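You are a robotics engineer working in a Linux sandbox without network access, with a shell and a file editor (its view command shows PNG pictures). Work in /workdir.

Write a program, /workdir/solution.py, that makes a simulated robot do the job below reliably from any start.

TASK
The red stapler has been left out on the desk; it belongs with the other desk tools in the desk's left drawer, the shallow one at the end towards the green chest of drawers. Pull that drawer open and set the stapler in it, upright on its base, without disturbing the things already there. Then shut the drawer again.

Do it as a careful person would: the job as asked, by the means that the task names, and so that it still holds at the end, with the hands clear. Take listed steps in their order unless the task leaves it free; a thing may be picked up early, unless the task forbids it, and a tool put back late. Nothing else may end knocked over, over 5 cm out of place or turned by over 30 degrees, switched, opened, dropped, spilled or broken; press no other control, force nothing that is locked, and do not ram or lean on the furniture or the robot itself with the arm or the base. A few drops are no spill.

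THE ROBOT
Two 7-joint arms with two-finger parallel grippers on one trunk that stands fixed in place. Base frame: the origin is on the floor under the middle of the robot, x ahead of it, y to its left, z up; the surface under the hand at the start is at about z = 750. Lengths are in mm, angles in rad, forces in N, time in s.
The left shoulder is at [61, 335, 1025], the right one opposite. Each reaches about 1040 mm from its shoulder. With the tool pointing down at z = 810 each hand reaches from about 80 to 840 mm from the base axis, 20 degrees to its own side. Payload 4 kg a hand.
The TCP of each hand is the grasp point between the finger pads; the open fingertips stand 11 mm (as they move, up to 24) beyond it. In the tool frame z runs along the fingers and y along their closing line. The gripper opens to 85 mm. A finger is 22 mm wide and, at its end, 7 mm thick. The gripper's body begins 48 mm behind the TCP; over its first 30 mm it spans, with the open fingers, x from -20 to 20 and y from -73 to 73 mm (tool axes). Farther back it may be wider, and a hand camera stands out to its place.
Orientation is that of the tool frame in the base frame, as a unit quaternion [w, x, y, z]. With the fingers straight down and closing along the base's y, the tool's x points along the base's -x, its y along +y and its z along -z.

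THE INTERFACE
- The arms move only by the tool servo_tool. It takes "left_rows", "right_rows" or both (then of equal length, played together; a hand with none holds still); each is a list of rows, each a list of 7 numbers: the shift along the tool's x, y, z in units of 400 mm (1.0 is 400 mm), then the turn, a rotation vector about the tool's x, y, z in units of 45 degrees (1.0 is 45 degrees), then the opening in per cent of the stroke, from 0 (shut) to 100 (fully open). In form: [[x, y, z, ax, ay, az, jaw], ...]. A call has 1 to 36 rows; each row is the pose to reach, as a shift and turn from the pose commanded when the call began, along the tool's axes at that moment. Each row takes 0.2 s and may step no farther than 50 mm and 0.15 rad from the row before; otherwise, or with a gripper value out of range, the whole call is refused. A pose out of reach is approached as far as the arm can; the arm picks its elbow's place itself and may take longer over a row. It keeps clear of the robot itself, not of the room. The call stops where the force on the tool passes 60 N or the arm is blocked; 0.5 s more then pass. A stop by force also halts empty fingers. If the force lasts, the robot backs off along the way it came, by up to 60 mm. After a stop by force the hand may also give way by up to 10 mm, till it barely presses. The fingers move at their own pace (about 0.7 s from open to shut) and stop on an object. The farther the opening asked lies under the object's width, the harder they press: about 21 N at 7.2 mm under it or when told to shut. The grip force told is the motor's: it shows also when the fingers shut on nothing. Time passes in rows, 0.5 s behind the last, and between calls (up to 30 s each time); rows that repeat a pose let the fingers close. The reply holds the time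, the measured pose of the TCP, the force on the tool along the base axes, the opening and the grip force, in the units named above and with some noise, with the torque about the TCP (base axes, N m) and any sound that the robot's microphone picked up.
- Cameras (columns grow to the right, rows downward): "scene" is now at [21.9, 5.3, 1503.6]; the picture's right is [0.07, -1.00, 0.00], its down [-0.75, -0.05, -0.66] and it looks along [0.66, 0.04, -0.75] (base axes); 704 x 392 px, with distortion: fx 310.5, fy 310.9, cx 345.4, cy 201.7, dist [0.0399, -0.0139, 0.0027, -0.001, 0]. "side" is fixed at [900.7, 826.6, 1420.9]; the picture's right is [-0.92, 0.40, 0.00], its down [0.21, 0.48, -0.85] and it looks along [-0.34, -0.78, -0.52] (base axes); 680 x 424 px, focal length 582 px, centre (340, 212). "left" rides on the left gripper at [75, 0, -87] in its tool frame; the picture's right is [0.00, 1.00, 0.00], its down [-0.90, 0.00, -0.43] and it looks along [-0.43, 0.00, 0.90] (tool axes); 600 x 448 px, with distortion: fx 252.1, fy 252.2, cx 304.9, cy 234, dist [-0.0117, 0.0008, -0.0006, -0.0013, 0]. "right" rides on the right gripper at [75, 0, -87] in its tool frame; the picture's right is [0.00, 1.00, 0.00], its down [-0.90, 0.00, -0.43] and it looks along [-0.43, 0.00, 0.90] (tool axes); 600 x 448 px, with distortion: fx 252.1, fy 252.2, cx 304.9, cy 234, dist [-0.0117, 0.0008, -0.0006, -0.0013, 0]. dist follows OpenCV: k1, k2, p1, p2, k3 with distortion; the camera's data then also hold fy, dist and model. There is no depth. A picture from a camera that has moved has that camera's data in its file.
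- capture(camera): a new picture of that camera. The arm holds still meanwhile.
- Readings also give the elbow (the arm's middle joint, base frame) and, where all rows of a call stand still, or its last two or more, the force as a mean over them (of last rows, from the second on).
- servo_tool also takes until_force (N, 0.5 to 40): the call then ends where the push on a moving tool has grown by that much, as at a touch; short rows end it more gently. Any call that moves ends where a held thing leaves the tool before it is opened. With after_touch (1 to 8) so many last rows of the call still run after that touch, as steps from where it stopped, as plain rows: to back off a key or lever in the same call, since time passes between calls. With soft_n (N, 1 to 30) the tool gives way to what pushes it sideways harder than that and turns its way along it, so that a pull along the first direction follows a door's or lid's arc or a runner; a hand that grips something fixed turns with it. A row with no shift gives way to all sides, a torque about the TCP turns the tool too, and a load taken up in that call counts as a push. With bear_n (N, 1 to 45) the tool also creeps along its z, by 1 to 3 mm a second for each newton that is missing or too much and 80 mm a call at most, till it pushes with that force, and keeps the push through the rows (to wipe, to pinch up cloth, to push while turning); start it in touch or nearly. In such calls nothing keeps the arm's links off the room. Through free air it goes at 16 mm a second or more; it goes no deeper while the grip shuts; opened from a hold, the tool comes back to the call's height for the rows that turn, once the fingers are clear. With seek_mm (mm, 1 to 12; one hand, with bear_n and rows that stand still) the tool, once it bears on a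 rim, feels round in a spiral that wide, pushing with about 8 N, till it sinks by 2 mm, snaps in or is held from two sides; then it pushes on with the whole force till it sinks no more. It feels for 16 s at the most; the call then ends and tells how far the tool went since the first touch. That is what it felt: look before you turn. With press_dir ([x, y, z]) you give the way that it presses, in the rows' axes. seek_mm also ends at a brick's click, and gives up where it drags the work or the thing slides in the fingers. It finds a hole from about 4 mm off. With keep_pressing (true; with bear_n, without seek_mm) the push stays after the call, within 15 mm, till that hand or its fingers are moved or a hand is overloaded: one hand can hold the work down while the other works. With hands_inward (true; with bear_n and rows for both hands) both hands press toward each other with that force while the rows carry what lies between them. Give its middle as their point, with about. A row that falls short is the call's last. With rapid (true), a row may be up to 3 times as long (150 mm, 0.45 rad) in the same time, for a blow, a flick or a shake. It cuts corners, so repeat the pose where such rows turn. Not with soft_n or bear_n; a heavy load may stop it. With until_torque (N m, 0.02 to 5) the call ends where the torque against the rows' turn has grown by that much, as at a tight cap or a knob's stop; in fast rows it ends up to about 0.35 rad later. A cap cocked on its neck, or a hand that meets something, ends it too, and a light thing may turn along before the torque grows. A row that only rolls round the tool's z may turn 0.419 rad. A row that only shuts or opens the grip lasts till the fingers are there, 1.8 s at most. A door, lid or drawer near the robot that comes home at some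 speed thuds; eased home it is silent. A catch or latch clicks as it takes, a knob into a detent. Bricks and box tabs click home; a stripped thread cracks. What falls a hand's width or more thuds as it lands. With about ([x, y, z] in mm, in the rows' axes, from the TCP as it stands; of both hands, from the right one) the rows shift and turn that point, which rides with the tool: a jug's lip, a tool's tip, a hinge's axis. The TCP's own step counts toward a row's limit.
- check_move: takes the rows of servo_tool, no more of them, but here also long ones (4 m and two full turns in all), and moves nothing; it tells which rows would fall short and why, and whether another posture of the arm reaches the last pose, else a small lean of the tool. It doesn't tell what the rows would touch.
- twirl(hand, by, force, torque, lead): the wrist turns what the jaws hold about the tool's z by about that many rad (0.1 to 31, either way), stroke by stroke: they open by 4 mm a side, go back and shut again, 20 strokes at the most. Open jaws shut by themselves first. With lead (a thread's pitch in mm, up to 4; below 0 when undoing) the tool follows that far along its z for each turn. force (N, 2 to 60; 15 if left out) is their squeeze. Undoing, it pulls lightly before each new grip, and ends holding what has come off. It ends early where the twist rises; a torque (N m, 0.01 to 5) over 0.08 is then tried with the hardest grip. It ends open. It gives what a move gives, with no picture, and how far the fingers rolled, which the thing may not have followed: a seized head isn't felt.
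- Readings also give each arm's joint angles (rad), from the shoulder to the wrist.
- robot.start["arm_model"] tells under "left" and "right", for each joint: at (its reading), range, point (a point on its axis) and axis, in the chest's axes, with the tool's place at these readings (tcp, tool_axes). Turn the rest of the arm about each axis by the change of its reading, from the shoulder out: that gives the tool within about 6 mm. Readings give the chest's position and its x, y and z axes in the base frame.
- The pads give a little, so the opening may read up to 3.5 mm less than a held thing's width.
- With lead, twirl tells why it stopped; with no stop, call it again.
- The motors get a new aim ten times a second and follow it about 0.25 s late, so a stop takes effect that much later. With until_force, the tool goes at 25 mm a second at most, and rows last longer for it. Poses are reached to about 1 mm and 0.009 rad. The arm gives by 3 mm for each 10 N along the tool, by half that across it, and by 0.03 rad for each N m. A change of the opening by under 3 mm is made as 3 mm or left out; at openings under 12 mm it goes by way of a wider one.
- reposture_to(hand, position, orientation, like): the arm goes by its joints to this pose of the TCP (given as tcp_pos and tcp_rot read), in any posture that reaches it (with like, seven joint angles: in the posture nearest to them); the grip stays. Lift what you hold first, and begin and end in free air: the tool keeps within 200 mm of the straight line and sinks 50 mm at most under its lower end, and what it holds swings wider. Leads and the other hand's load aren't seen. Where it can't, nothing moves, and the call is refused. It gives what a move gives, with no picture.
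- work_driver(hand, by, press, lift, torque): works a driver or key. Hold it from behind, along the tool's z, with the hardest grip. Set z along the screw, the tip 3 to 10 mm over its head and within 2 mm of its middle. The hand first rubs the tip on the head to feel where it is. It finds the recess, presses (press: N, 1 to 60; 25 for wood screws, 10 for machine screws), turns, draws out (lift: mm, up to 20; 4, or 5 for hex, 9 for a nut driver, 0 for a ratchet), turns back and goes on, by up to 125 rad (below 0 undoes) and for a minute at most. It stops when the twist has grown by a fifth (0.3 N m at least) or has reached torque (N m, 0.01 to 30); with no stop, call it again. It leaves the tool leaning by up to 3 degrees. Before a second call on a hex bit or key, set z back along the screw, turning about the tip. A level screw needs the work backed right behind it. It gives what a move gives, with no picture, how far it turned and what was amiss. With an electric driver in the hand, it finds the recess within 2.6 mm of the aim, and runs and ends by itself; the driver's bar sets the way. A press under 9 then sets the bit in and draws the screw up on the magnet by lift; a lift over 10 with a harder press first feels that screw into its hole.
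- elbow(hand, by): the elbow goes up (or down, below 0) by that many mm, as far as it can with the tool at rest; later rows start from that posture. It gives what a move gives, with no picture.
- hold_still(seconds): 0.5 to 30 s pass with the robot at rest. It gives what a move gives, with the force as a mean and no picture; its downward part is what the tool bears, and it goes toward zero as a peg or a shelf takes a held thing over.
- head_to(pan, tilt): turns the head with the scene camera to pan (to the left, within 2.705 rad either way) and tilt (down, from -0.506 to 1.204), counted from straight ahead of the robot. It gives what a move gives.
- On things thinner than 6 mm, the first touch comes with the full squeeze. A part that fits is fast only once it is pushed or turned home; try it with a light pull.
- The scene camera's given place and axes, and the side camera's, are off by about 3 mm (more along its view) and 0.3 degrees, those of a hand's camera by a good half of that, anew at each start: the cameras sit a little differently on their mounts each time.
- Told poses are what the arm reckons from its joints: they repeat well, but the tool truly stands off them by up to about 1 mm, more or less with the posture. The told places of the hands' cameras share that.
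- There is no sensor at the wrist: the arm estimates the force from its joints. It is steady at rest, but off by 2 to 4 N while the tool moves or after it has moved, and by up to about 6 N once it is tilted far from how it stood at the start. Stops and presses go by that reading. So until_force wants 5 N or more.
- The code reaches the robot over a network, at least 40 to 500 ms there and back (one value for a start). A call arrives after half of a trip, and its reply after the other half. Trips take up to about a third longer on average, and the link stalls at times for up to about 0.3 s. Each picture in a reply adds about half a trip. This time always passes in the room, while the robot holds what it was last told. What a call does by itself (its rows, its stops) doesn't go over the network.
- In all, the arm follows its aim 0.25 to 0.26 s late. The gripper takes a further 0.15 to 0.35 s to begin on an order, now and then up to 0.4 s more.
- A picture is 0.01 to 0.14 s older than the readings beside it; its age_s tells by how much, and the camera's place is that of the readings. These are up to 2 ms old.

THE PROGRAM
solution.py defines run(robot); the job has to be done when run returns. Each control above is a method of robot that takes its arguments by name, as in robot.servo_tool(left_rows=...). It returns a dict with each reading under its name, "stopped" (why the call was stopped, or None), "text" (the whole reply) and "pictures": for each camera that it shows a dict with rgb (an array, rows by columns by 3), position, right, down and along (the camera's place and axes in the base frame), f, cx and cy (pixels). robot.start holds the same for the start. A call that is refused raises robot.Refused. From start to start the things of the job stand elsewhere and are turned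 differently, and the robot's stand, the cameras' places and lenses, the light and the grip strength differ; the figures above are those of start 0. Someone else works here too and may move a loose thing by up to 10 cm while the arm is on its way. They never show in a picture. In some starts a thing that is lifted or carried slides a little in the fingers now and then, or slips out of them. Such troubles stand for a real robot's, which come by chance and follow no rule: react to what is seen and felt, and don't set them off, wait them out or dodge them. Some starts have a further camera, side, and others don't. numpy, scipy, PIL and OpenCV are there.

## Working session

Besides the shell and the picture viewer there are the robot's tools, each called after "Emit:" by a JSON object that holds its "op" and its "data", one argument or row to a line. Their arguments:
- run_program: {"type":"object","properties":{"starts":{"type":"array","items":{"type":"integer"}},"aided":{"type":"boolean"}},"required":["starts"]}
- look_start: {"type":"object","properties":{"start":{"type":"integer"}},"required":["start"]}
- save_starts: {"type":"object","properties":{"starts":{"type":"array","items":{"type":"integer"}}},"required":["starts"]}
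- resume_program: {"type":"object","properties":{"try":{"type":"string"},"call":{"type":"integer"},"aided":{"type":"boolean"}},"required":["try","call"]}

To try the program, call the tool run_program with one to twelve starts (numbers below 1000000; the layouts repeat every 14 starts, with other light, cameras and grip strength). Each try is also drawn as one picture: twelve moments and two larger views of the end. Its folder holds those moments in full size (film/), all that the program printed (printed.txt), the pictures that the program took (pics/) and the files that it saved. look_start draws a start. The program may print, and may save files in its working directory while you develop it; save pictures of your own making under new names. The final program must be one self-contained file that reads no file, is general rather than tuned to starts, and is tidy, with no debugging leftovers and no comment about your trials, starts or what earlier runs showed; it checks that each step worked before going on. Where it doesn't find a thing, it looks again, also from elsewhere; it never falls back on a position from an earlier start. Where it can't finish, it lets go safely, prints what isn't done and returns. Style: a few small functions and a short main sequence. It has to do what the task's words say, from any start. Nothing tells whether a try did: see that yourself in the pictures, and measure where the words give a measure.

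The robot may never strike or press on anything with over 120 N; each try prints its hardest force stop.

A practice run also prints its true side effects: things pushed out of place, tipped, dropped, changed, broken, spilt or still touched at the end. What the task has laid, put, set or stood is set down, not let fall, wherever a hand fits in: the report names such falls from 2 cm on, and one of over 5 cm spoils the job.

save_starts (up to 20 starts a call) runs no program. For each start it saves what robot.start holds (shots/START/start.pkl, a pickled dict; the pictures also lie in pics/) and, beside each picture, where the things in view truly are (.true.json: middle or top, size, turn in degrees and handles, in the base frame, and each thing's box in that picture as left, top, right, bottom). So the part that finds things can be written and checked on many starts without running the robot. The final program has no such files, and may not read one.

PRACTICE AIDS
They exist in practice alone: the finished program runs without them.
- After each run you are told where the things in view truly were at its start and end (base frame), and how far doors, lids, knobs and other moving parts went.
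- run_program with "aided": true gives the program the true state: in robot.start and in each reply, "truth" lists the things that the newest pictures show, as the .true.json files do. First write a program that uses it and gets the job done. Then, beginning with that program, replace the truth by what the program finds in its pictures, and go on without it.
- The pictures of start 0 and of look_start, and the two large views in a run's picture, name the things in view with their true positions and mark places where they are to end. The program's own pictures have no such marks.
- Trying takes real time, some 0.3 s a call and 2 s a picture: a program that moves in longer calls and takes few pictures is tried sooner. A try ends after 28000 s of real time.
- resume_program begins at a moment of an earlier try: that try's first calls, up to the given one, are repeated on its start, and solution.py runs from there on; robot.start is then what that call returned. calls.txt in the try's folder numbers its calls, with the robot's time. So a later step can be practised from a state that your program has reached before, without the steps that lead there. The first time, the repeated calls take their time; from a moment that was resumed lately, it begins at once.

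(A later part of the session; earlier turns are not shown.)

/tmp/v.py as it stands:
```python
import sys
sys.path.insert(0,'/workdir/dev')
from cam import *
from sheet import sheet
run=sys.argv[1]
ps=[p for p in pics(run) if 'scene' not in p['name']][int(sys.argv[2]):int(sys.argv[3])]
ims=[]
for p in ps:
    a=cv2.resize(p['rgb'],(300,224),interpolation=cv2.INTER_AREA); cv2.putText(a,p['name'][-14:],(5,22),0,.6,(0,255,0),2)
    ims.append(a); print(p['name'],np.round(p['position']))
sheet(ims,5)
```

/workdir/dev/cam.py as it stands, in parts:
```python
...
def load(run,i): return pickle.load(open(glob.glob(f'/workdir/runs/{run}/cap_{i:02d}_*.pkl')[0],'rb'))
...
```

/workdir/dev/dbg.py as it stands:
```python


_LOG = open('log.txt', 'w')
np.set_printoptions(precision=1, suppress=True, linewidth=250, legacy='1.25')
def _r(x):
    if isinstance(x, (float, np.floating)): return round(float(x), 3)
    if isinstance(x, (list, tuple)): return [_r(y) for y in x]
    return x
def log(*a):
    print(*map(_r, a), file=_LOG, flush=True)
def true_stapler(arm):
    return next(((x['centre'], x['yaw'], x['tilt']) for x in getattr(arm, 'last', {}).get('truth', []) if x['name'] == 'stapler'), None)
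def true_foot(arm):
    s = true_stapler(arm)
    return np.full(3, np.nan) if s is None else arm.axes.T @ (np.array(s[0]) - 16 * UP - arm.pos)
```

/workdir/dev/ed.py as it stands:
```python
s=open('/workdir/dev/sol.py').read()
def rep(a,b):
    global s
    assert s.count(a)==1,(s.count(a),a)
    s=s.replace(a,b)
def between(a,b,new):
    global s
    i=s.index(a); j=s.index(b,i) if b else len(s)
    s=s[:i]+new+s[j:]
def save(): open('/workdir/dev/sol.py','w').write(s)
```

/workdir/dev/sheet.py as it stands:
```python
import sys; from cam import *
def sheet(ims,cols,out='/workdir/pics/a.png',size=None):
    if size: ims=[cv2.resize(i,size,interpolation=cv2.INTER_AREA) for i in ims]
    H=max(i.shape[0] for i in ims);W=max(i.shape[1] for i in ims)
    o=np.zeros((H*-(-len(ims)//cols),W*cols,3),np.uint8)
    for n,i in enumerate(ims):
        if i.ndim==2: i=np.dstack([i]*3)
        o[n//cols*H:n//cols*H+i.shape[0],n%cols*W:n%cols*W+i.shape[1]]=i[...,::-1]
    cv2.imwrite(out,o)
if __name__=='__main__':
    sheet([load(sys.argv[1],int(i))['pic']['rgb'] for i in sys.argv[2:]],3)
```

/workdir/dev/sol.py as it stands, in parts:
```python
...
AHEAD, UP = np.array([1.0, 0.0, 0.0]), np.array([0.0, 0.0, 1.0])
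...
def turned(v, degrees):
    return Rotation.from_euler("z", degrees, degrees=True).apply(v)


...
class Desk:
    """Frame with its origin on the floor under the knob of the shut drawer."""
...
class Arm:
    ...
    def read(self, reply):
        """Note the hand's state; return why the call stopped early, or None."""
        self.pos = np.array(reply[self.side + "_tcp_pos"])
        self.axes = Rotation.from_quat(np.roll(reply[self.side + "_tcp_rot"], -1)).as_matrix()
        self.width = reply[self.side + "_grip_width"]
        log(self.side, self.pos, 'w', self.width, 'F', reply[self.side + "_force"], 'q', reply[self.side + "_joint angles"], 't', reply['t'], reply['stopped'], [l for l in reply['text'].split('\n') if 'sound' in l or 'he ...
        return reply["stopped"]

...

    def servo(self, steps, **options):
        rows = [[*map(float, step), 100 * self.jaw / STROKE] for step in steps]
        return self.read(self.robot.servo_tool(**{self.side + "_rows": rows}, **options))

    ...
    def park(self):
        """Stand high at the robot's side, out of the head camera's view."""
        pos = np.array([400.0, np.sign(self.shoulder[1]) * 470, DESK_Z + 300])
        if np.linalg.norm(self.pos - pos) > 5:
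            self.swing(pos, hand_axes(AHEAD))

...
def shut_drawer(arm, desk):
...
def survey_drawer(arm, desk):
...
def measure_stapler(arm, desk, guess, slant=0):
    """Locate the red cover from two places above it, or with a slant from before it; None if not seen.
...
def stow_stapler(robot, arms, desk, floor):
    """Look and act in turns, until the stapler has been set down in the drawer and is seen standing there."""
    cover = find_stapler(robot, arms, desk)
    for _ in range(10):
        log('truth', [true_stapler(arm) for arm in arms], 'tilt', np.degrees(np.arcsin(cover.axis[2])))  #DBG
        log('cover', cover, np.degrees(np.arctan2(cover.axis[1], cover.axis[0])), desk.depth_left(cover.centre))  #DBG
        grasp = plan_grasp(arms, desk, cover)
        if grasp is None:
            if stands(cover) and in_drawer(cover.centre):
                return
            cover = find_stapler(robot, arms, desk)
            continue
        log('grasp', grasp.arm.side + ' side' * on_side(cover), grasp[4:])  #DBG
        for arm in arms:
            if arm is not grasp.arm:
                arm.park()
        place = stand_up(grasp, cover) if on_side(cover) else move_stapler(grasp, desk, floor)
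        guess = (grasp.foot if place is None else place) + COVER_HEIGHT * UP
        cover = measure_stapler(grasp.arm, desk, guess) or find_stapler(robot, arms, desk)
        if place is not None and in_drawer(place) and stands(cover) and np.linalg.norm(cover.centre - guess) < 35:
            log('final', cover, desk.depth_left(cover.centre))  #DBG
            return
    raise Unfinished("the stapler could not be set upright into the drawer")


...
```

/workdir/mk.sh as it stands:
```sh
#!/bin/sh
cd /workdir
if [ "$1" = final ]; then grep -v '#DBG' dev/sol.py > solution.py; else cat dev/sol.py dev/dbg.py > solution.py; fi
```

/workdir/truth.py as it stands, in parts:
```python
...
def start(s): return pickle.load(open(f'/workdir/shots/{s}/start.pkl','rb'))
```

Emit:
{"op": "run_program", "data": {
  "starts": [308,309]
}}

```text
start 308: the program ran to its end; ended at 166 s after 70 calls; force stops 0; side effects: none; picture: runs/041_start308/film.png
truly, at the start (base frame, mm): desk left drawer middle [893.0, -175.0, 633.0], slid to 0.0 (shut 0.0, open 380.0); stapler middle [788.0, -326.0, 766.0], turned -144.0 degrees; stapler arm middle [787.0, -327.0, 791.0], turned to -0.0 degrees (shut 0.0, open 9.0)
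truly, at the end (base frame, mm): desk left drawer middle [893.0, -175.0, 633.0], slid to 0.0 (shut 0.0, open 380.0); stapler middle [704.0, -318.0, 623.0], turned 136.0 degrees; pen middle [598.0, -633.0, 755.0], turned -65.0 degrees; pencil middle [569.0, -689.0, 754.0], turned -53.0 degrees; coaster middle [488.0, -742.0, 753.0], turned -135.0 degrees
truly, parts that move: desk left drawer slides from 0 (shut) to 380 (open) mm: 0 at the start, 0 to 335.7 on the way, 0 at the end; stapler arm turns from 0 (shut) to 9 (open) degrees: -0 at the start, -0 to -0 on the way, -0 at the end; notebook cover turns from 0 (shut) to 175 (open) degrees: -0 at the start, -0 to -0 on the way, -0 at the end; hole punch lever turns from 0 (shut) to 16 (open) degrees: -0 at the start, -0 to -0 on the way, -0 at the end
The stapler stands in the drawer, and the drawer is shut.

start 309: the program ran to its end; ended at 168 s after 82 calls; force stops 0; side effects: none; picture: runs/041_start309/film.png
truly, at the start (base frame, mm): desk left drawer middle [964.0, -246.0, 633.0], slid to 0.0 (shut 0.0, open 380.0); stapler middle [784.0, -199.0, 766.0], turned -148.0 degrees; stapler arm middle [783.0, -199.0, 791.0], turned to -0.0 degrees (shut 0.0, open 9.0)
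truly, at the end (base frame, mm): desk left drawer middle [964.0, -246.0, 633.0], slid to 0.0 (shut 0.0, open 380.0); stapler middle [779.0, -378.0, 623.0], turned 134.0 degrees; stapler arm middle [778.0, -377.0, 648.0], turned to -0.0 degrees (shut 0.0, open 9.0)
truly, parts that move: desk left drawer slides from 0 (shut) to 380 (open) mm: 0 at the start, 0 to 335 on the way, 0 at the end; stapler arm turns from 0 (shut) to 9 (open) degrees: -0 at the start, -0 to 1.1 on the way, -0 at the end; notebook cover turns from 0 (shut) to 175 (open) degrees: -0 at the start, -0 to -0 on the way, -0 at the end; hole punch lever turns from 0 (shut) to 16 (open) degrees: -0 at the start, -0 to -0 on the way, -0 at the end
The stapler stands in the drawer, and the drawer is shut.
```

```bash
cd /workdir/dev && python3 /tmp/v.py 040_start298 3 23 | tr '\n' ';'; cp ../pics/a.png ../pics/f298.png; cp -r ../runs/040_start298 /tmp/keep298
```

```text
030_left [ 702.   89. 1057.];036_right [ 825.    9. 1106.];039_right [ 857.  -74. 1105.];043_right [878. -10. 929.];047_right [ 817.    2. 1100.];050_right [ 851.  -80. 1101.];052_right [ 857.   -9. 1094.];054_right [ 885.  -92. 1094.];058_right [894. -22. 924.];060_right [923. -20. 902.];063_right [924. -19. 903.];065_right [924. -19. 925.];068_right [ 611. -307.  920.];075_right [ 661. -253. 1112.];077_right [ 666. -343. 1113.];080_right [ 740. -289.  904.];083_right [ 740. -290.  869.];085_right [ 740. -290.  870.];087_right [ 741. -289.  889.];089_right [ 752. -293.  889.];
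```

View /workdir/pics/f298.png

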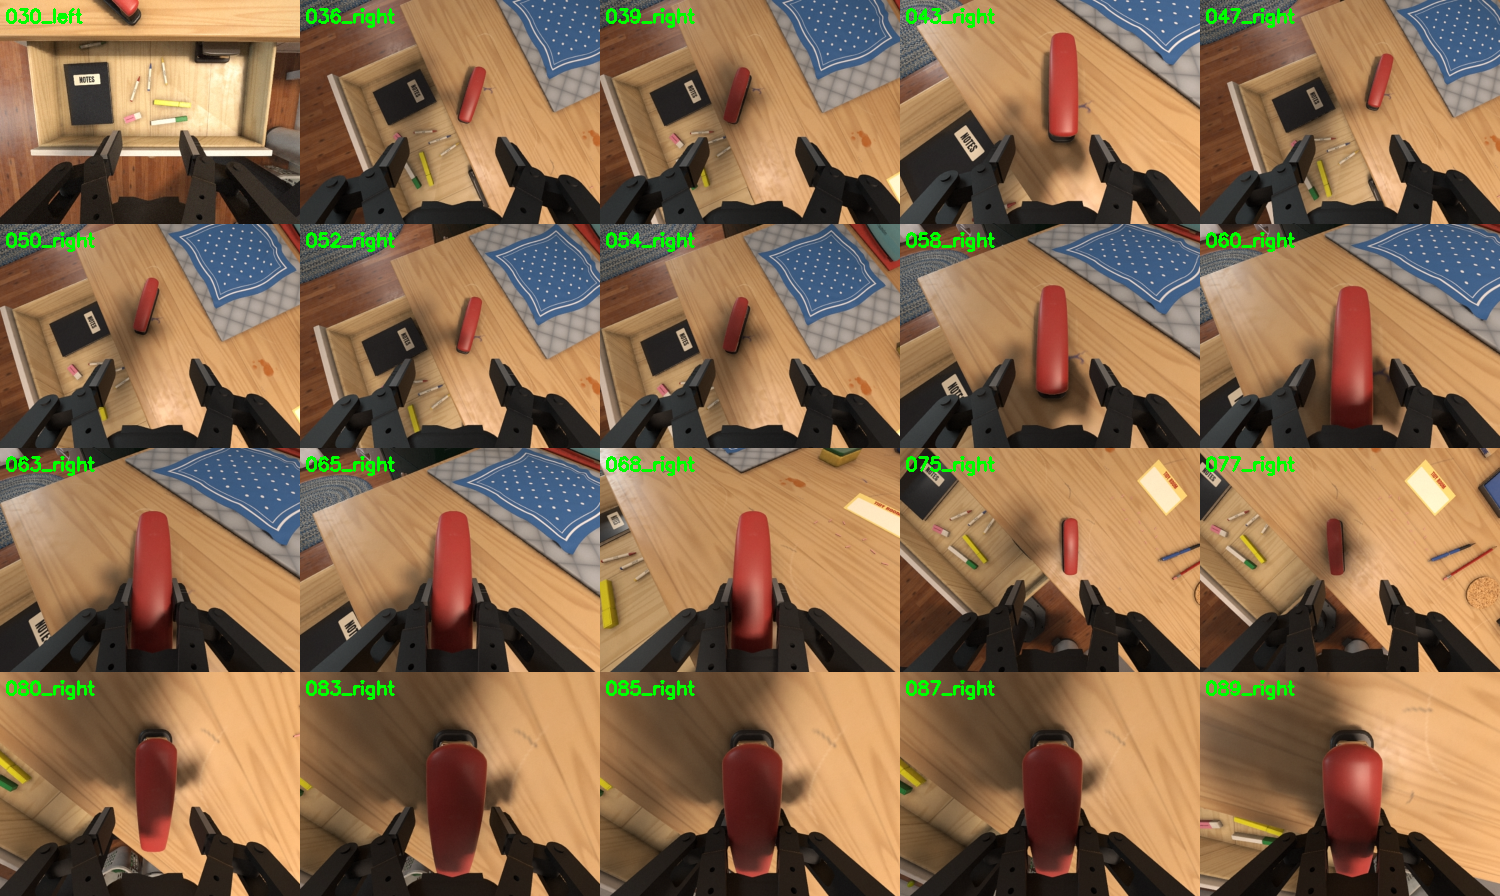

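```bash
cd /workdir/dev && python3 /tmp/v.py 040_start298 22 42 | tr '\n' ';'; cp ../pics/a.png ../pics/f298b.png; sed -n 68,110p ../runs/040_start298/calls.txt | tr '\n' ';'
```

```text
089_right [ 752. -293.  889.];092_right [ 747. -286.  890.];094_right [ 743. -281.  886.];100_right [ 725. -257.  870.];103_right [ 724. -257.  887.];105_right [ 740. -290.  891.];112_right [ 661. -253. 1114.];114_right [ 666. -344. 1113.];117_right [ 740. -286.  905.];120_right [ 740. -287.  869.];122_right [ 740. -287.  869.];124_right [ 740. -286.  890.];126_right [ 752. -292.  889.];128_right [ 747. -288.  887.];130_right [ 743. -282.  885.];135_right [ 725. -264.  869.];137_right [ 723. -263.  888.];139_right [ 741. -287.  890.];146_right [ 661. -252. 1113.];148_right [ 665. -341. 1113.];68 128.3 s servo_tool;69 128.9 s capture;70 129.8 s servo_tool;71 129.9 s capture;72 132.2 s servo_tool;73 132.3 s capture;74 133.2 s servo_tool;75 133.3 s capture;76 134.2 s servo_tool;77 134.3 s capture;78 135.5 s servo_tool;79 136.5 s servo_tool;80 137.5 s servo_tool;81 138.5 s servo_tool;82 139.5 s servo_tool;83 139.6 s capture;84 140.4 s servo_tool;85 140.5 s capture;86 142.3 s servo_tool;87 142.4 s capture;88 144.0 s servo_tool;89 145.4 s servo_tool;90 146.4 s servo_tool;91 147.4 s servo_tool;92 149.1 s servo_tool;93 149.2 s capture;94 150.4 s servo_tool;95 150.5 s capture;96 153.0 s servo_tool;97 155.2 s servo_tool;98 155.3 s capture;99 157.3 s servo_tool;100 157.4 s capture;101 159.3 s servo_tool;102 159.8 s capture;103 161.0 s servo_tool;104 161.1 s capture;105 163.7 s servo_tool;106 163.8 s capture;107 164.6 s servo_tool;108 164.7 s capture;109 165.6 s servo_tool;110 165.7 s capture;
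```

View /workdir/pics/f298b.png

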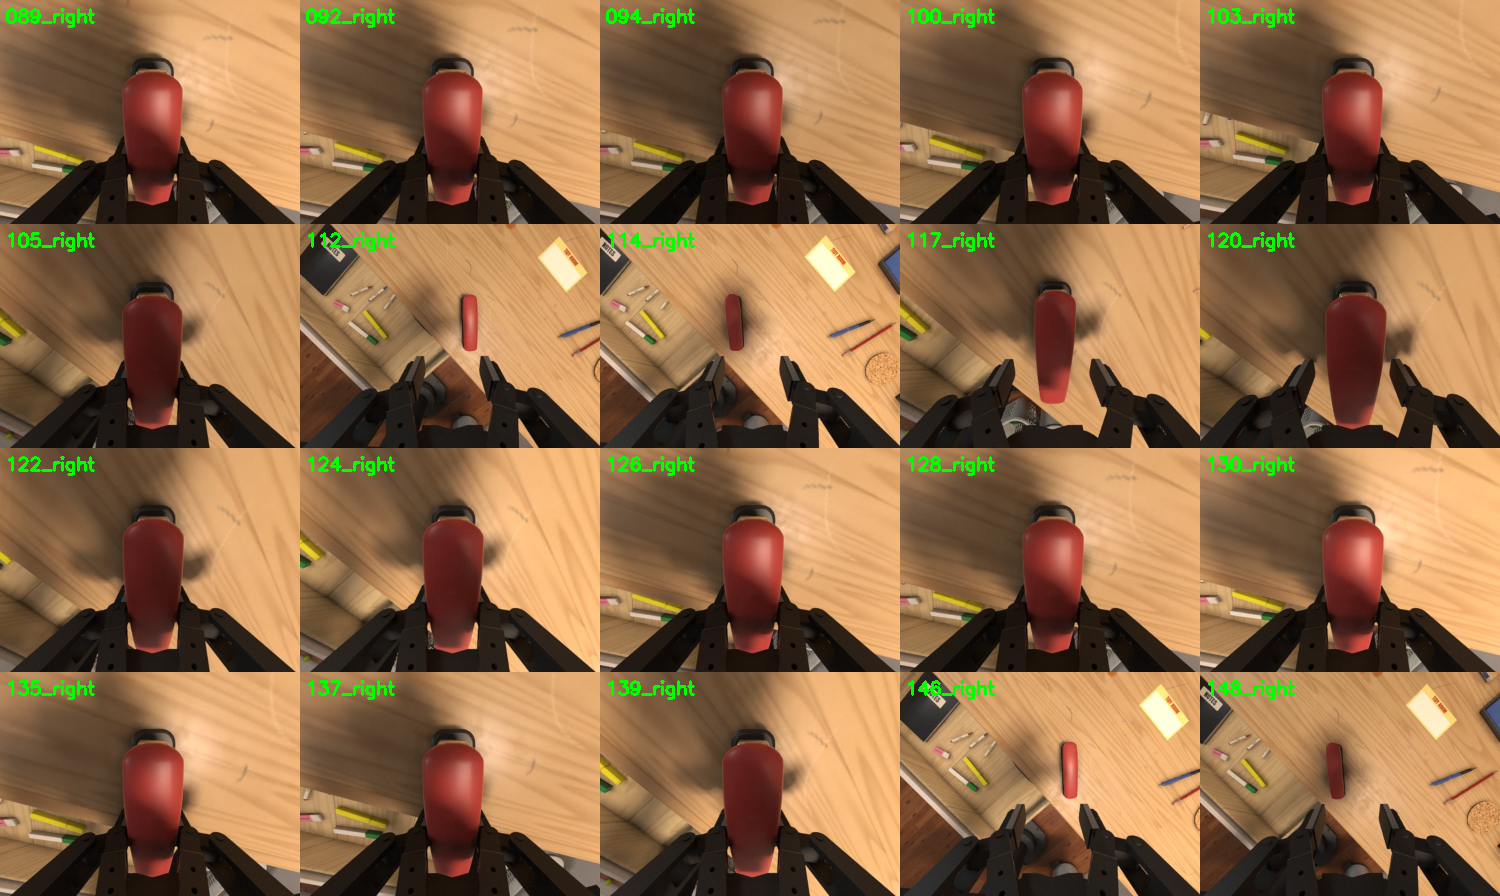

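```bash
cd /workdir && cat > solution.py <<'E'
import numpy as np
def run(robot):
    print(robot.start['text'][:1500])
    try:
        print({k: v for k, v in robot.start['arm_model']['right'].items() if k in ('range',)})
    except Exception as e:
        print('no model', e)
    r = robot.check_move(right_rows=[[-0.05*i, 0, 0, 0, 0, 0.25, 0] for i in range(1, 4)])
    print(r['text'][:900])
E
python3 - <<'E'
import pickle,glob
s=pickle.load(open(sorted(glob.glob('/workdir/shots/*/start.pkl'))[0],'rb'))
print(s['arm_model']['right']['range'], s['arm_model']['left']['range'])
E
```

```text
[[-3.05433, 3.05433], [-2.19911, 2.19911], [-3.05433, 3.05433], [0.03491, 2.53073], [-3.05433, 3.05433], [-2.04204, 2.04204], [-3.05433, 3.05433]] [[-3.05433, 3.05433], [-2.19911, 2.19911], [-3.05433, 3.05433], [0.03491, 2.53073], [-3.05433, 3.05433], [-2.04204, 2.04204], [-3.05433, 3.05433]]
```

Emit:
{"op": "resume_program", "data": {
  "try": "040_start298",
  "call": 72
}}

```text
start 298: the program ran to its end; ended at 132 s after 1 calls; force stops 0; side effects: stapler arm is still touched; picture: runs/042_start298/film.png
truly, at the start (base frame, mm): desk left drawer middle [964.0, -175.0, 633.0], slid to 0.0 (shut 0.0, open 380.0); stapler middle [922.0, -8.0, 766.0], turned -176.0 degrees
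truly, at the end (base frame, mm): desk left drawer middle [726.0, 62.0, 633.0], slid to 335.4 (shut 0.0, open 380.0); stapler middle [686.0, -261.0, 785.0], turned 155.0 degrees; desk left drawer top [770.0, 18.0, 607.0], turned -135.0 degrees; stapler arm middle [684.0, -260.0, 810.0], turned to -0.0 degrees (shut 0.0, open 9.0); hole punch lever middle [677.0, -173.0, 665.0], turned to -0.0 degrees (shut 0.0, open 16.0); hole punch middle [685.0, -180.0, 626.0], turned -135.0 degrees; crayon middle [741.0, -11.0, 611.0], turned -35.0 degrees; index card middle [842.0, -544.0, 750.0], its own corners [[856.0, -472.0, 750.0], [771.0, -566.0, 750.0], [827.0, -617.0, 750.0], [912.0, -523.0, 750.0]], 100% lying open; highlighter cap middle [609.0, 19.0, 615.0], turned -50.0 degrees; crayon middle [762.0, 39.0, 611.0], turned -50.0 degrees; pen middle [673.0, -628.0, 755.0], turned -65.0 degrees; highlighter middle [646.0, 50.0, 615.0], turned -50.0 degrees; marker pen cap middle [581.0, 61.0, 615.0], turned -37.0 degrees; marker pen middle [610.0, 100.0, 615.0], turned -37.0 degrees; crayon middle [769.0, 103.0, 611.0], turned -65.0 degrees; pencil middle [645.0, -684.0, 754.0], turned -53.0 degrees
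truly, parts that move: desk left drawer slides from 0 (shut) to 380 (open) mm: 0 at the start, 0 to 335.4 on the way, 335.4 at the end; stapler arm turns from 0 (shut) to 9 (open) degrees: -0 at the start, -0 to -0 on the way, -0 at the end; hole punch lever turns from 0 (shut) to 16 (open) degrees: -0 at the start, -0 to -0 on the way, -0 at the end
t: 132.2
left_tcp_pos: [400.0, 470.3, 1049.9]
left_tcp_rot: [0.0, 1.0, 0.001, 0.001]
left_force: [-0.7, -0.2, 1.2]
left_wrist_torque: [-0.01, -0.35, -0.05]
left_grip_width: 59.7
left_gripper_force: 0.1
left_joint angles: [-0.663, 0.169, -0.319, 1.672, 0.054, 1.309, 0.333]
left_elbow: [111.0, 376.9, 1439.8]
right_tcp_pos: [684.4, -260.4, 801.4]
right_tcp_rot: [-0.002, 0.976, -0.216, 0.001]
right_force: [0.6, 1.2, -1.3]
right_wrist_torque: [-0.25, 0.07, 0.07]
right_grip_width: 35.7
right_gripper_force: 32.2
right_joint angles: [0.595, 1.429, 1.641, 1.107, 1.662, -1.696, -3.056]
right_elbow: [412.8, -105.9, 1077.8]
right hand out of reach, approached as far as the arm can: row 6 (row 6: joint 7 at its end (1 is at the shoulder); short by 9.0 mm and 0.122 rad)
right joints allow a turn about the tool's z of: [0.0, -6.109]
chest position: [-0.0, -0.0, 1025.0]
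chest axes: [[1.0, 0.0001, -0.0001], [-0.0001, 1.0, 0.0], [0.0001, 0.0, 1.0]]
head pan, tilt: [-0.099, 0.852]
{'range': [[-3.05433, 3.05433], [-2.19911, 2.19911], [-3.05433, 3.05433], [0.03491, 2.53073], [-3.05433, 3.05433], [-2.04204, 2.04204], [-3.05433, 3.05433]]}
right hand would fall short: row 1, 2, 3 (row 1: joint 7 at its end (1 is at the shoulder); short by 19.0 mm and 0.192 rad; another posture of the arm reaches the last pose)
```

```bash
cd /workdir && cp dev/final_v4.py solution.py; ls runs | tail -2
```

```text
041_start309
042_start298
```

```bash
cd /workdir && python3 - <<'E'
import glob,re,numpy as np
rows=[];worst=[]
for f in sorted(glob.glob('runs/0[23]*/log.txt')):
    last={};L=open(f).read().split('\n');held=[]
    for l in L:
        m=re.match(r'(left|right) \[(.*?)\] w ([\d.]+) .* q \[(.*?)\]',l)
        if m:
            q=np.array(eval(m[4])); last[m[1]]=q
            if m[1]=='right' and 30<float(m[3])<40: held.append(q)
        m=re.match(r'grasp (left|right).*\), (-?\d+), (-?\d+)\]',l)
        if m: rows.append((f[5:-8],m[1],int(m[2]),last[m[1]]))
    if held: worst.append((np.abs(held)[:,6].max(),np.array(held)[:,5].min(),np.abs(held)[:,4].max(),f[5:-8]))
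Q=np.array([r[3] for r in rows]);print(len(rows),'looks before a grasp')
np.set_printoptions(precision=2,suppress=True)
for p in (0,2,50,98,100): print(p,np.percentile(Q,p,axis=0))
for r in rows:
    if r[3][5]<0.2 or abs(r[3][4])>1.2 or abs(r[3][2])>1.2: print(r)
print('held: largest |j7|',[(round(w[0],2),w[3]) for w in sorted(worst)[-8:]])
print('held: least j6',[(round(w[1],2),w[3]) for w in sorted(worst,key=lambda w:w[1])[:10]])
print('held: largest |j5|',[(round(w[2],2),w[3]) for w in sorted(worst,key=lambda w:-w[2])[:8]])
E
```

```text
139 looks before a grasp
0 [-0.49  0.35 -0.69  0.49  0.05 -0.44 -2.24]
2 [-0.48  0.37 -0.59  0.5   0.07  0.6  -1.9 ]
50 [-0.06  0.61 -0.29  1.28  0.24  1.01 -0.06]
98 [0.88 0.98 0.28 1.91 0.62 1.37 0.04]
100 [1.54 1.02 1.17 2.36 0.66 1.38 0.06]
('035_start54', 'right', 0, array([ 1.54,  0.91,  1.17,  2.36,  0.47, -0.44, -1.37]))
held: largest |j7| [(np.float64(2.26), '029_start220'), (np.float64(2.33), '029_start206'), (np.float64(2.36), '035_start206'), (np.float64(2.36), '035_start201'), (np.float64(2.39), '028_start51'), (np.float64(2.44), '026_start201'), (np.float64(2.69), '029_start55'), (np.float64(2.9), '029_start201')]
held: least j6 [(np.float64(-0.67), '030_start228'), (np.float64(-0.66), '024_start200'), (np.float64(-0.59), '034_start270'), (np.float64(-0.49), '029_start208'), (np.float64(-0.48), '035_start208'), (np.float64(-0.22), '035_start54'), (np.float64(-0.21), '029_start54'), (np.float64(-0.16), '026_start54'), (np.float64(-0.16), '028_start54'), (np.float64(-0.07), '028_start203')]
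held: largest |j5| [(np.float64(1.73), '029_start201'), (np.float64(1.23), '026_start201'), (np.float64(1.22), '035_start201'), (np.float64(1.16), '028_start55'), (np.float64(1.07), '028_start51'), (np.float64(1.0), '026_start203'), (np.float64(0.99), '035_start206'), (np.float64(0.98), '028_start203')]
```

```bash
cd /workdir/dev && python3 - <<'E'
from ed import *
rep('''        self.width = reply[self.side + "_grip_width"]
''','''        self.width, self.joints = reply[self.side + "_grip_width"], reply[self.side + "_joint angles"]
''')
rep('''    def servo(self, steps, **options):
''','''    def is_twisted(self):
        """Whether the wrist has flipped over, which leaves it little room to turn."""
        return self.joints[5] < 0 or abs(self.joints[4]) > 1

    def servo(self, steps, **options):
''')
rep('''            if arm is not grasp.arm:
''','''            if arm is not grasp.arm or arm.is_twisted():
''')
save()
E
cat > harness_resume.py <<'E'

def run(robot):
    global find_stapler
    arms = [Arm(robot, side) for side in ("left", "right")]
    desk = Desk(np.array([812.4, -21.2, 653.3]), turned(AHEAD, -45)); desk.opening = 339
    floor = survey_drawer(arms[0], desk); arms[0].park()
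    real = find_stapler
    def first(robot, arms, desk):
        global find_stapler
        find_stapler = real
        return measure_stapler(arms[1], desk, np.array([666., -289, 793]))
    find_stapler = first
    stow_stapler(robot, arms, desk, floor)
    for arm in arms:
        arm.park()
    shut_drawer(arms[0], desk)
    print('done')
E
cd .. && cat dev/sol.py dev/dbg.py dev/harness_resume.py > solution.py; sed -n 54,62p runs/040_start298/calls.txt | tr '\n' ';'
```

```text
54 109.9 s capture;55 111.3 s servo_tool;56 113.1 s servo_tool;57 114.1 s servo_tool;58 115.1 s servo_tool;59 118.7 s servo_tool;60 118.8 s capture;61 120.0 s servo_tool;62 120.1 s capture;
```

Emit:
{"op": "resume_program", "data": {
  "try": "040_start298",
  "call": 58
}}

```text
start 298: the program ran to its end; ended at 212 s after 48 calls; force stops 0; side effects: none; picture: runs/043_start298/film.png
truly, at the start (base frame, mm): desk left drawer middle [964.0, -175.0, 633.0], slid to 0.0 (shut 0.0, open 380.0); stapler middle [922.0, -8.0, 766.0], turned -176.0 degrees
truly, at the end (base frame, mm): desk left drawer middle [964.0, -175.0, 633.0], slid to 0.0 (shut 0.0, open 380.0); stapler middle [776.0, -315.0, 623.0], turned 134.0 degrees; pen middle [673.0, -628.0, 755.0], turned -65.0 degrees; coaster middle [559.0, -742.0, 753.0], turned -135.0 degrees; pencil middle [645.0, -684.0, 754.0], turned -53.0 degrees
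truly, parts that move: desk left drawer slides from 0 (shut) to 380 (open) mm: 0 at the start, 0 to 335.4 on the way, 0 at the end; stapler arm turns from 0 (shut) to 9 (open) degrees: -0 at the start, -0 to -0 on the way, -0 at the end; hole punch lever turns from 0 (shut) to 16 (open) degrees: -0 at the start, -0 to -0 on the way, -0 at the end; notebook cover turns from 0 (shut) to 175 (open) degrees: -0 at the start, -0 to -0 on the way, -0 at the end
done
```

```bash
cd /workdir && cp dev/final_v4.py solution.py; grep -E '^right|^grasp|swing|^final' runs/043_start298/log.txt | sed -E 's/ F \[[^]]*\]//; s/stopped in row.*/STOP/' | cut -c1-130 | head -24
```

```text
right [ 591.8 -306.7  861.1] w 56.2 q [0.532, 0.789, 0.77, 2.423, 0.499, -1.035, -0.618] t 115.1 None []
right [ 615.7 -247.9 1007.2] w 85.1 q [0.815, 0.572, 1.072, 1.531, 2.501, -1.047, -2.712] t 126.7 None []
right [ 622.8 -337.1 1005.9] w 85.1 q [0.595, 0.571, 1.038, 1.52, 2.45, -1.084, -2.508] t 128.0 None []
grasp right [array([1. , 0.1, 0. ]), 0, 0]
right [ 401.1 -469.6 1050.1] w 85.1 q [-0.586, 0.166, -0.229, 1.669, 0.038, 1.312, 0.346] t 137.8 None []
right [ 665.9 -297.3  857. ] w 75.2 q [-0.073, 0.887, -0.269, 1.127, 0.227, 1.154, -0.086] t 140.8 None []
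right [ 666.4 -299.2  816.9] w 75.2 q [-0.072, 0.935, -0.257, 1.164, 0.236, 1.07, -0.089] t 143.0 None []
right [ 666.5 -298.2  782.4] w 75.2 q [-0.066, 0.981, -0.244, 1.189, 0.241, 1.0, -0.096] t 145.2 None []
right [ 666.5 -298.1  781.7] w 36.5 q [-0.066, 0.981, -0.244, 1.189, 0.243, 0.998, -0.096] t 147.3 None []
right [ 666.6 -298.6  802.3] w 36.5 q [-0.079, 0.956, -0.271, 1.175, 0.255, 1.04, -0.103] t 148.9 None []
right [ 697.  -234.9  802. ] w 36.5 q [0.131, 1.025, -0.044, 0.983, 0.044, 1.136, -0.955] t 151.2 None []
right [538.5 -76.4 801.5] w 36.9 q [0.461, 0.808, -0.045, 1.475, 0.045, 0.86, -1.304] t 155.1 None []
right [538.  -76.1 684.7] w 36.9 q [0.475, 1.011, -0.023, 1.504, 0.037, 0.625, -1.306] t 157.8 None []
right [537.9 -76.5 638.2] w 36.9 q [0.476, 1.101, -0.016, 1.487, 0.031, 0.55, -1.3] t 160.7 None []
right [538.1 -76.7 636.3] w 55.9 q [0.471, 1.108, -0.021, 1.477, 0.03, 0.562, -1.295] t 162.2 None []
right [537.1 -76.8 691.9] w 55.9 q [0.461, 0.997, -0.04, 1.508, 0.054, 0.639, -1.316] t 163.2 None []
right [537.8 -75.8 859.3] w 55.9 q [0.464, 0.724, -0.037, 1.424, 0.026, 0.995, -1.297] t 165.5 None []
right [535.8 -11.6 865.2] w 55.9 q [0.834, 0.773, 0.15, 1.358, 0.241, 1.009, -1.641] t 167.5 None []
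right [473.4 -75.4 863. ] w 55.9 q [0.852, 0.611, 0.152, 1.705, 0.316, 0.838, -1.726] t 169.6 None []
final [array([538.1, -76.6, 650.7]), array([ 0.7, -0.7, -0. ]), 138.064, 35.655] [-154.764, -233.136]
right [ 400.7 -470.  1050. ] w 55.9 q [-0.607, 0.164, -0.257, 1.672, 0.045, 1.309, 0.337] t 176.4 None []
```

```bash
cd /workdir && ./mk.sh final && cp solution.py dev/final_v5.py && grep -n 'log(\|DBG\|true_\|open(\|ROLL' solution.py; awk 'length>120' solution.py | wc -l; diff dev/final_v4.py solution.py
```

```text
191:    r, g, b = cv2.split(np.log(cv2.GaussianBlur(pic["rgb"].astype(np.float32), (0, 0), 0.7) + 12))
0
96c96
<         self.width = reply[self.side + "_grip_width"]
---
>         self.width, self.joints = reply[self.side + "_grip_width"], reply[self.side + "_joint angles"]
101a102,105
>     def is_twisted(self):
>         """Whether the wrist has flipped over, which leaves it little room to turn."""
>         return self.joints[5] < 0 or abs(self.joints[4]) > 1
> 
672c676
<             if arm is not grasp.arm:
---
>             if arm is not grasp.arm or arm.is_twisted():
```

Emit:
{"op": "run_program", "data": {
  "starts": [312,326,340,354,368,382,396,410,424,438,452,466]
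}}

```text
start 312: the program ran to its end; ended at 180 s after 89 calls; force stops 0; side effects: none; picture: runs/044_start312/film.png
truly, at the start (base frame, mm): desk left drawer middle [964.0, -175.0, 633.0], slid to 0.0 (shut 0.0, open 380.0); stapler middle [922.0, -8.0, 766.0], turned -176.0 degrees
truly, at the end (base frame, mm): desk left drawer middle [964.0, -175.0, 633.0], slid to 0.0 (shut 0.0, open 380.0); stapler middle [771.0, -318.0, 623.0], turned 135.0 degrees; pen middle [673.0, -628.0, 755.0], turned -65.0 degrees; coaster middle [559.0, -742.0, 753.0], turned -135.0 degrees; pencil middle [645.0, -684.0, 754.0], turned -53.0 degrees
truly, parts that move: desk left drawer slides from 0 (shut) to 380 (open) mm: 0 at the start, 0 to 340.2 on the way, 0 at the end; stapler arm turns from 0 (shut) to 9 (open) degrees: -0 at the start, -0 to 0.4 on the way, -0 at the end; notebook cover turns from 0 (shut) to 175 (open) degrees: -0 at the start, -0 to -0 on the way, -0 at the end; hole punch lever turns from 0 (shut) to 16 (open) degrees: -0 at the start, -0 to -0 on the way, -0 at the end
The stapler stands in the drawer, and the drawer is shut.

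start 326: the program ran to its end; ended at 256 s after 134 calls; force stops 0; side effects: none; picture: runs/044_start326/film.png
truly, at the start (base frame, mm): desk left drawer middle [964.0, -175.0, 633.0], slid to 0.0 (shut 0.0, open 380.0); stapler middle [922.0, -8.0, 766.0], turned -176.0 degrees
truly, at the end (base frame, mm): desk left drawer middle [964.0, -175.0, 633.0], slid to -0.0 (shut 0.0, open 380.0); stapler middle [774.0, -321.0, 623.0], turned 135.0 degrees; pen middle [673.0, -628.0, 755.0], turned -65.0 degrees; coaster middle [559.0, -742.0, 753.0], turned -135.0 degrees; pencil middle [645.0, -684.0, 754.0], turned -53.0 degrees
truly, parts that move: desk left drawer slides from 0 (shut) to 380 (open) mm: 0 at the start, 0 to 338.7 on the way, -0 at the end; stapler arm turns from 0 (shut) to 9 (open) degrees: -0 at the start, -0 to -0 on the way, -0 at the end; notebook cover turns from 0 (shut) to 175 (open) degrees: -0 at the start, -0 to -0 on the way, -0 at the end; hole punch lever turns from 0 (shut) to 16 (open) degrees: -0 at the start, -0 to -0 on the way, -0 at the end
The stapler stands in the drawer, and the drawer is shut.

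start 340: the program ran to its end; ended at 182 s after 89 calls; force stops 0; side effects: none; picture: runs/044_start340/film.png
truly, at the start (base frame, mm): desk left drawer middle [964.0, -175.0, 633.0], slid to 0.0 (shut 0.0, open 380.0); stapler middle [922.0, -8.0, 766.0], turned -176.0 degrees
truly, at the end (base frame, mm): desk left drawer middle [964.0, -175.0, 633.0], slid to 0.0 (shut 0.0, open 380.0); stapler middle [772.0, -317.0, 623.0], turned 135.0 degrees; pen middle [673.0, -628.0, 755.0], turned -65.0 degrees; coaster middle [559.0, -742.0, 753.0], turned -135.0 degrees; pencil middle [645.0, -684.0, 754.0], turned -53.0 degrees
truly, parts that move: desk left drawer slides from 0 (shut) to 380 (open) mm: 0 at the start, 0 to 338.8 on the way, 0 at the end; stapler arm turns from 0 (shut) to 9 (open) degrees: -0 at the start, -0 to 0.9 on the way, -0 at the end; notebook cover turns from 0 (shut) to 175 (open) degrees: -0 at the start, -0 to -0 on the way, -0 at the end; hole punch lever turns from 0 (shut) to 16 (open) degrees: -0 at the start, -0 to -0 on the way, -0 at the end
The stapler stands in the drawer, and the drawer is shut.

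start 354: the program ran to its end; ended at 239 s after 113 calls; force stops 0; side effects: none; picture: runs/044_start354/film.png
truly, at the start (base frame, mm): desk left drawer middle [964.0, -175.0, 633.0], slid to 0.0 (shut 0.0, open 380.0); stapler middle [922.0, -8.0, 766.0], turned -176.0 degrees
truly, at the end (base frame, mm): desk left drawer middle [964.0, -175.0, 633.0], slid to 0.0 (shut 0.0, open 380.0); stapler middle [772.0, -316.0, 623.0], turned 135.0 degrees; pen middle [673.0, -628.0, 755.0], turned -65.0 degrees; coaster middle [559.0, -742.0, 753.0], turned -135.0 degrees; pencil middle [645.0, -684.0, 754.0], turned -53.0 degrees
truly, parts that move: desk left drawer slides from 0 (shut) to 380 (open) mm: 0 at the start, 0 to 338.9 on the way, 0 at the end; stapler arm turns from 0 (shut) to 9 (open) degrees: -0 at the start, -0 to 0.6 on the way, -0 at the end; notebook cover turns from 0 (shut) to 175 (open) degrees: -0 at the start, -0 to -0 on the way, -0 at the end; hole punch lever turns from 0 (shut) to 16 (open) degrees: -0 at the start, -0 to -0 on the way, -0 at the end
The stapler stands in the drawer, and the drawer is shut.

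start 368: the program ran to its end; ended at 175 s after 89 calls; force stops 0; side effects: none; picture: runs/044_start368/film.png
truly, at the start (base frame, mm): desk left drawer middle [964.0, -175.0, 633.0], slid to 0.0 (shut 0.0, open 380.0); stapler middle [922.0, -8.0, 766.0], turned -176.0 degrees
truly, at the end (base frame, mm): desk left drawer middle [964.0, -175.0, 633.0], slid to 0.0 (shut 0.0, open 380.0); stapler middle [779.0, -314.0, 623.0], turned 135.0 degrees; pen middle [673.0, -628.0, 755.0], turned -65.0 degrees; coaster middle [559.0, -742.0, 753.0], turned -135.0 degrees; pencil middle [645.0, -684.0, 754.0], turned -53.0 degrees
truly, parts that move: desk left drawer slides from 0 (shut) to 380 (open) mm: 0 at the start, 0 to 338.1 on the way, 0 at the end; stapler arm turns from 0 (shut) to 9 (open) degrees: -0 at the start, -0 to 0.2 on the way, -0 at the end; notebook cover turns from 0 (shut) to 175 (open) degrees: -0 at the start, -0 to -0 on the way, -0 at the end; hole punch lever turns from 0 (shut) to 16 (open) degrees: -0 at the start, -0 to -0 on the way, -0 at the end
The stapler stands in the drawer, and the drawer is shut.

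start 382: the program ran to its end; ended at 187 s after 103 calls; force stops 0; side effects: none; picture: runs/044_start382/film.png
truly, at the start (base frame, mm): desk left drawer middle [964.0, -175.0, 633.0], slid to 0.0 (shut 0.0, open 380.0); stapler middle [922.0, -8.0, 766.0], turned -176.0 degrees
truly, at the end (base frame, mm): desk left drawer middle [964.0, -175.0, 633.0], slid to 0.0 (shut 0.0, open 380.0); stapler middle [768.0, -317.0, 623.0], turned 135.0 degrees; pen middle [673.0, -628.0, 755.0], turned -65.0 degrees; coaster middle [559.0, -742.0, 753.0], turned -135.0 degrees; pencil middle [645.0, -684.0, 754.0], turned -53.0 degrees
truly, parts that move: desk left drawer slides from 0 (shut) to 380 (open) mm: 0 at the start, 0 to 337.2 on the way, 0 at the end; stapler arm turns from 0 (shut) to 9 (open) degrees: -0 at the start, -0 to 0.7 on the way, -0 at the end; notebook cover turns from 0 (shut) to 175 (open) degrees: -0 at the start, -0 to -0 on the way, -0 at the end; hole punch lever turns from 0 (shut) to 16 (open) degrees: -0 at the start, -0 to -0 on the way, -0 at the end
The stapler stands in the drawer, and the drawer is shut.

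start 396: the program ran to its end; ended at 177 s after 89 calls; force stops 0; side effects: none; picture: runs/044_start396/film.png
truly, at the start (base frame, mm): desk left drawer middle [964.0, -175.0, 633.0], slid to 0.0 (shut 0.0, open 380.0); stapler middle [922.0, -8.0, 766.0], turned -176.0 degrees
truly, at the end (base frame, mm): desk left drawer middle [964.0, -175.0, 633.0], slid to -0.0 (shut 0.0, open 380.0); stapler middle [773.0, -319.0, 623.0], turned 136.0 degrees; pen middle [673.0, -628.0, 755.0], turned -65.0 degrees; coaster middle [559.0, -742.0, 753.0], turned -135.0 degrees; pencil middle [645.0, -684.0, 754.0], turned -53.0 degrees
truly, parts that move: desk left drawer slides from 0 (shut) to 380 (open) mm: 0 at the start, 0 to 338.4 on the way, -0 at the end; stapler arm turns from 0 (shut) to 9 (open) degrees: -0 at the start, -0 to 0.3 on the way, -0 at the end; notebook cover turns from 0 (shut) to 175 (open) degrees: -0 at the start, -0 to -0 on the way, -0 at the end; hole punch lever turns from 0 (shut) to 16 (open) degrees: -0 at the start, -0 to -0 on the way, -0 at the end
The stapler stands in the drawer, and the drawer is shut.

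start 410: the program ran to its end; ended at 182 s after 89 calls; force stops 0; side effects: none; picture: runs/044_start410/film.png
truly, at the start (base frame, mm): desk left drawer middle [964.0, -175.0, 633.0], slid to 0.0 (shut 0.0, open 380.0); stapler middle [922.0, -8.0, 766.0], turned -176.0 degrees; coaster middle [559.0, -742.0, 753.0], turned -135.0 degrees
truly, at the end (base frame, mm): desk left drawer middle [964.0, -175.0, 633.0], slid to 0.0 (shut 0.0, open 380.0); stapler middle [768.0, -316.0, 623.0], turned 136.0 degrees; pen middle [673.0, -628.0, 755.0], turned -65.0 degrees; coaster middle [559.0, -742.0, 753.0], turned -135.0 degrees; pencil middle [645.0, -684.0, 754.0], turned -53.0 degrees; stapler arm middle [767.0, -315.0, 648.0], turned to -0.0 degrees (shut 0.0, open 9.0)
truly, parts that move: desk left drawer slides from 0 (shut) to 380 (open) mm: 0 at the start, 0 to 329.5 on the way, 0 at the end; stapler arm turns from 0 (shut) to 9 (open) degrees: -0 at the start, -0 to -0 on the way, -0 at the end; notebook cover turns from 0 (shut) to 175 (open) degrees: -0 at the start, -0 to -0 on the way, -0 at the end; hole punch lever turns from 0 (shut) to 16 (open) degrees: -0 at the start, -0 to -0 on the way, -0 at the end
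The stapler stands in the drawer, and the drawer is shut.

start 424: the program ran to its end; ended at 191 s after 103 calls; force stops 0; side effects: none; picture: runs/044_start424/film.png
truly, at the start (base frame, mm): desk left drawer middle [964.0, -175.0, 633.0], slid to 0.0 (shut 0.0, open 380.0); stapler middle [922.0, -8.0, 766.0], turned -176.0 degrees
truly, at the end (base frame, mm): desk left drawer middle [964.0, -175.0, 633.0], slid to 0.0 (shut 0.0, open 380.0); stapler middle [775.0, -312.0, 623.0], turned 135.0 degrees; pen middle [673.0, -628.0, 755.0], turned -65.0 degrees; coaster middle [559.0, -742.0, 753.0], turned -135.0 degrees; pencil middle [645.0, -684.0, 754.0], turned -53.0 degrees; stapler arm middle [774.0, -311.0, 648.0], turned to -0.0 degrees (shut 0.0, open 9.0)
truly, parts that move: desk left drawer slides from 0 (shut) to 380 (open) mm: 0 at the start, 0 to 341.9 on the way, 0 at the end; stapler arm turns from 0 (shut) to 9 (open) degrees: -0 at the start, -0 to -0 on the way, -0 at the end; notebook cover turns from 0 (shut) to 175 (open) degrees: -0 at the start, -0 to -0 on the way, -0 at the end; hole punch lever turns from 0 (shut) to 16 (open) degrees: -0 at the start, -0 to -0 on the way, -0 at the end
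The stapler stands in the drawer, and the drawer is shut.

start 438: the program ran to its end; ended at 200 s after 119 calls; force stops 0; side effects: none; picture: runs/044_start438/film.png
truly, at the start (base frame, mm): desk left drawer middle [964.0, -175.0, 633.0], slid to 0.0 (shut 0.0, open 380.0); stapler middle [922.0, -8.0, 766.0], turned -176.0 degrees
truly, at the end (base frame, mm): desk left drawer middle [964.0, -175.0, 633.0], slid to 0.0 (shut 0.0, open 380.0); stapler middle [769.0, -315.0, 623.0], turned 135.0 degrees; pen middle [673.0, -628.0, 755.0], turned -65.0 degrees; coaster middle [559.0, -742.0, 753.0], turned -135.0 degrees; pencil middle [645.0, -684.0, 754.0], turned -53.0 degrees; stapler arm middle [768.0, -314.0, 648.0], turned to -0.0 degrees (shut 0.0, open 9.0)
truly, parts that move: desk left drawer slides from 0 (shut) to 380 (open) mm: 0 at the start, 0 to 337.9 on the way, 0 at the end; stapler arm turns from 0 (shut) to 9 (open) degrees: -0 at the start, -0 to 0.2 on the way, -0 at the end; notebook cover turns from 0 (shut) to 175 (open) degrees: -0 at the start, -0 to -0 on the way, -0 at the end; hole punch lever turns from 0 (shut) to 16 (open) degrees: -0 at the start, -0 to -0 on the way, -0 at the end; desk right drawer slides from 0 (shut) to 380 (open) mm: 0 at the start, 0 to 0 on the way, 0 at the end
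The stapler stands in the drawer, and the drawer is shut.

start 452: the program ran to its end; ended at 189 s after 89 calls; force stops 0; side effects: none; picture: runs/044_start452/film.png
truly, at the start (base frame, mm): desk left drawer middle [964.0, -175.0, 633.0], slid to 0.0 (shut 0.0, open 380.0); stapler middle [922.0, -8.0, 766.0], turned -176.0 degrees
truly, at the end (base frame, mm): desk left drawer middle [964.0, -175.0, 633.0], slid to 0.0 (shut 0.0, open 380.0); stapler middle [773.0, -318.0, 623.0], turned 135.0 degrees; pen middle [673.0, -628.0, 755.0], turned -65.0 degrees; coaster middle [559.0, -742.0, 753.0], turned -135.0 degrees; pencil middle [645.0, -684.0, 754.0], turned -53.0 degrees; stapler arm middle [772.0, -317.0, 648.0], turned to -0.0 degrees (shut 0.0, open 9.0)
truly, parts that move: desk left drawer slides from 0 (shut) to 380 (open) mm: 0 at the start, 0 to 331.3 on the way, 0 at the end; stapler arm turns from 0 (shut) to 9 (open) degrees: -0 at the start, -0 to 0.2 on the way, -0 at the end; notebook cover turns from 0 (shut) to 175 (open) degrees: -0 at the start, -0 to -0 on the way, -0 at the end; hole punch lever turns from 0 (shut) to 16 (open) degrees: -0 at the start, -0 to -0 on the way, -0 at the end
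The stapler stands in the drawer, and the drawer is shut.

start 466: the program ran to its end; ended at 212 s after 103 calls; force stops 0; side effects: none; picture: runs/044_start466/film.png
truly, at the start (base frame, mm): desk left drawer middle [964.0, -175.0, 633.0], slid to 0.0 (shut 0.0, open 380.0); stapler middle [922.0, -8.0, 766.0], turned -176.0 degrees
truly, at the end (base frame, mm): desk left drawer middle [964.0, -175.0, 633.0], slid to 0.0 (shut 0.0, open 380.0); stapler middle [771.0, -316.0, 623.0], turned 136.0 degrees; pen middle [673.0, -628.0, 755.0], turned -65.0 degrees; coaster middle [559.0, -742.0, 753.0], turned -135.0 degrees; pencil middle [645.0, -684.0, 754.0], turned -53.0 degrees; stapler arm middle [770.0, -315.0, 648.0], turned to -0.0 degrees (shut 0.0, open 9.0)
truly, parts that move: desk left drawer slides from 0 (shut) to 380 (open) mm: 0 at the start, 0 to 336.7 on the way, 0 at the end; stapler arm turns from 0 (shut) to 9 (open) degrees: -0 at the start, -0 to 2.2 on the way, -0 at the end; notebook cover turns from 0 (shut) to 175 (open) degrees: -0 at the start, -0 to -0 on the way, -0 at the end; hole punch lever turns from 0 (shut) to 16 (open) degrees: -0 at the start, -0 to -0 on the way, -0 at the end; desk right drawer slides from 0 (shut) to 380 (open) mm: 0 at the start, 0 to 0 on the way, 0 at the end
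The stapler stands in the drawer, and the drawer is shut.
```

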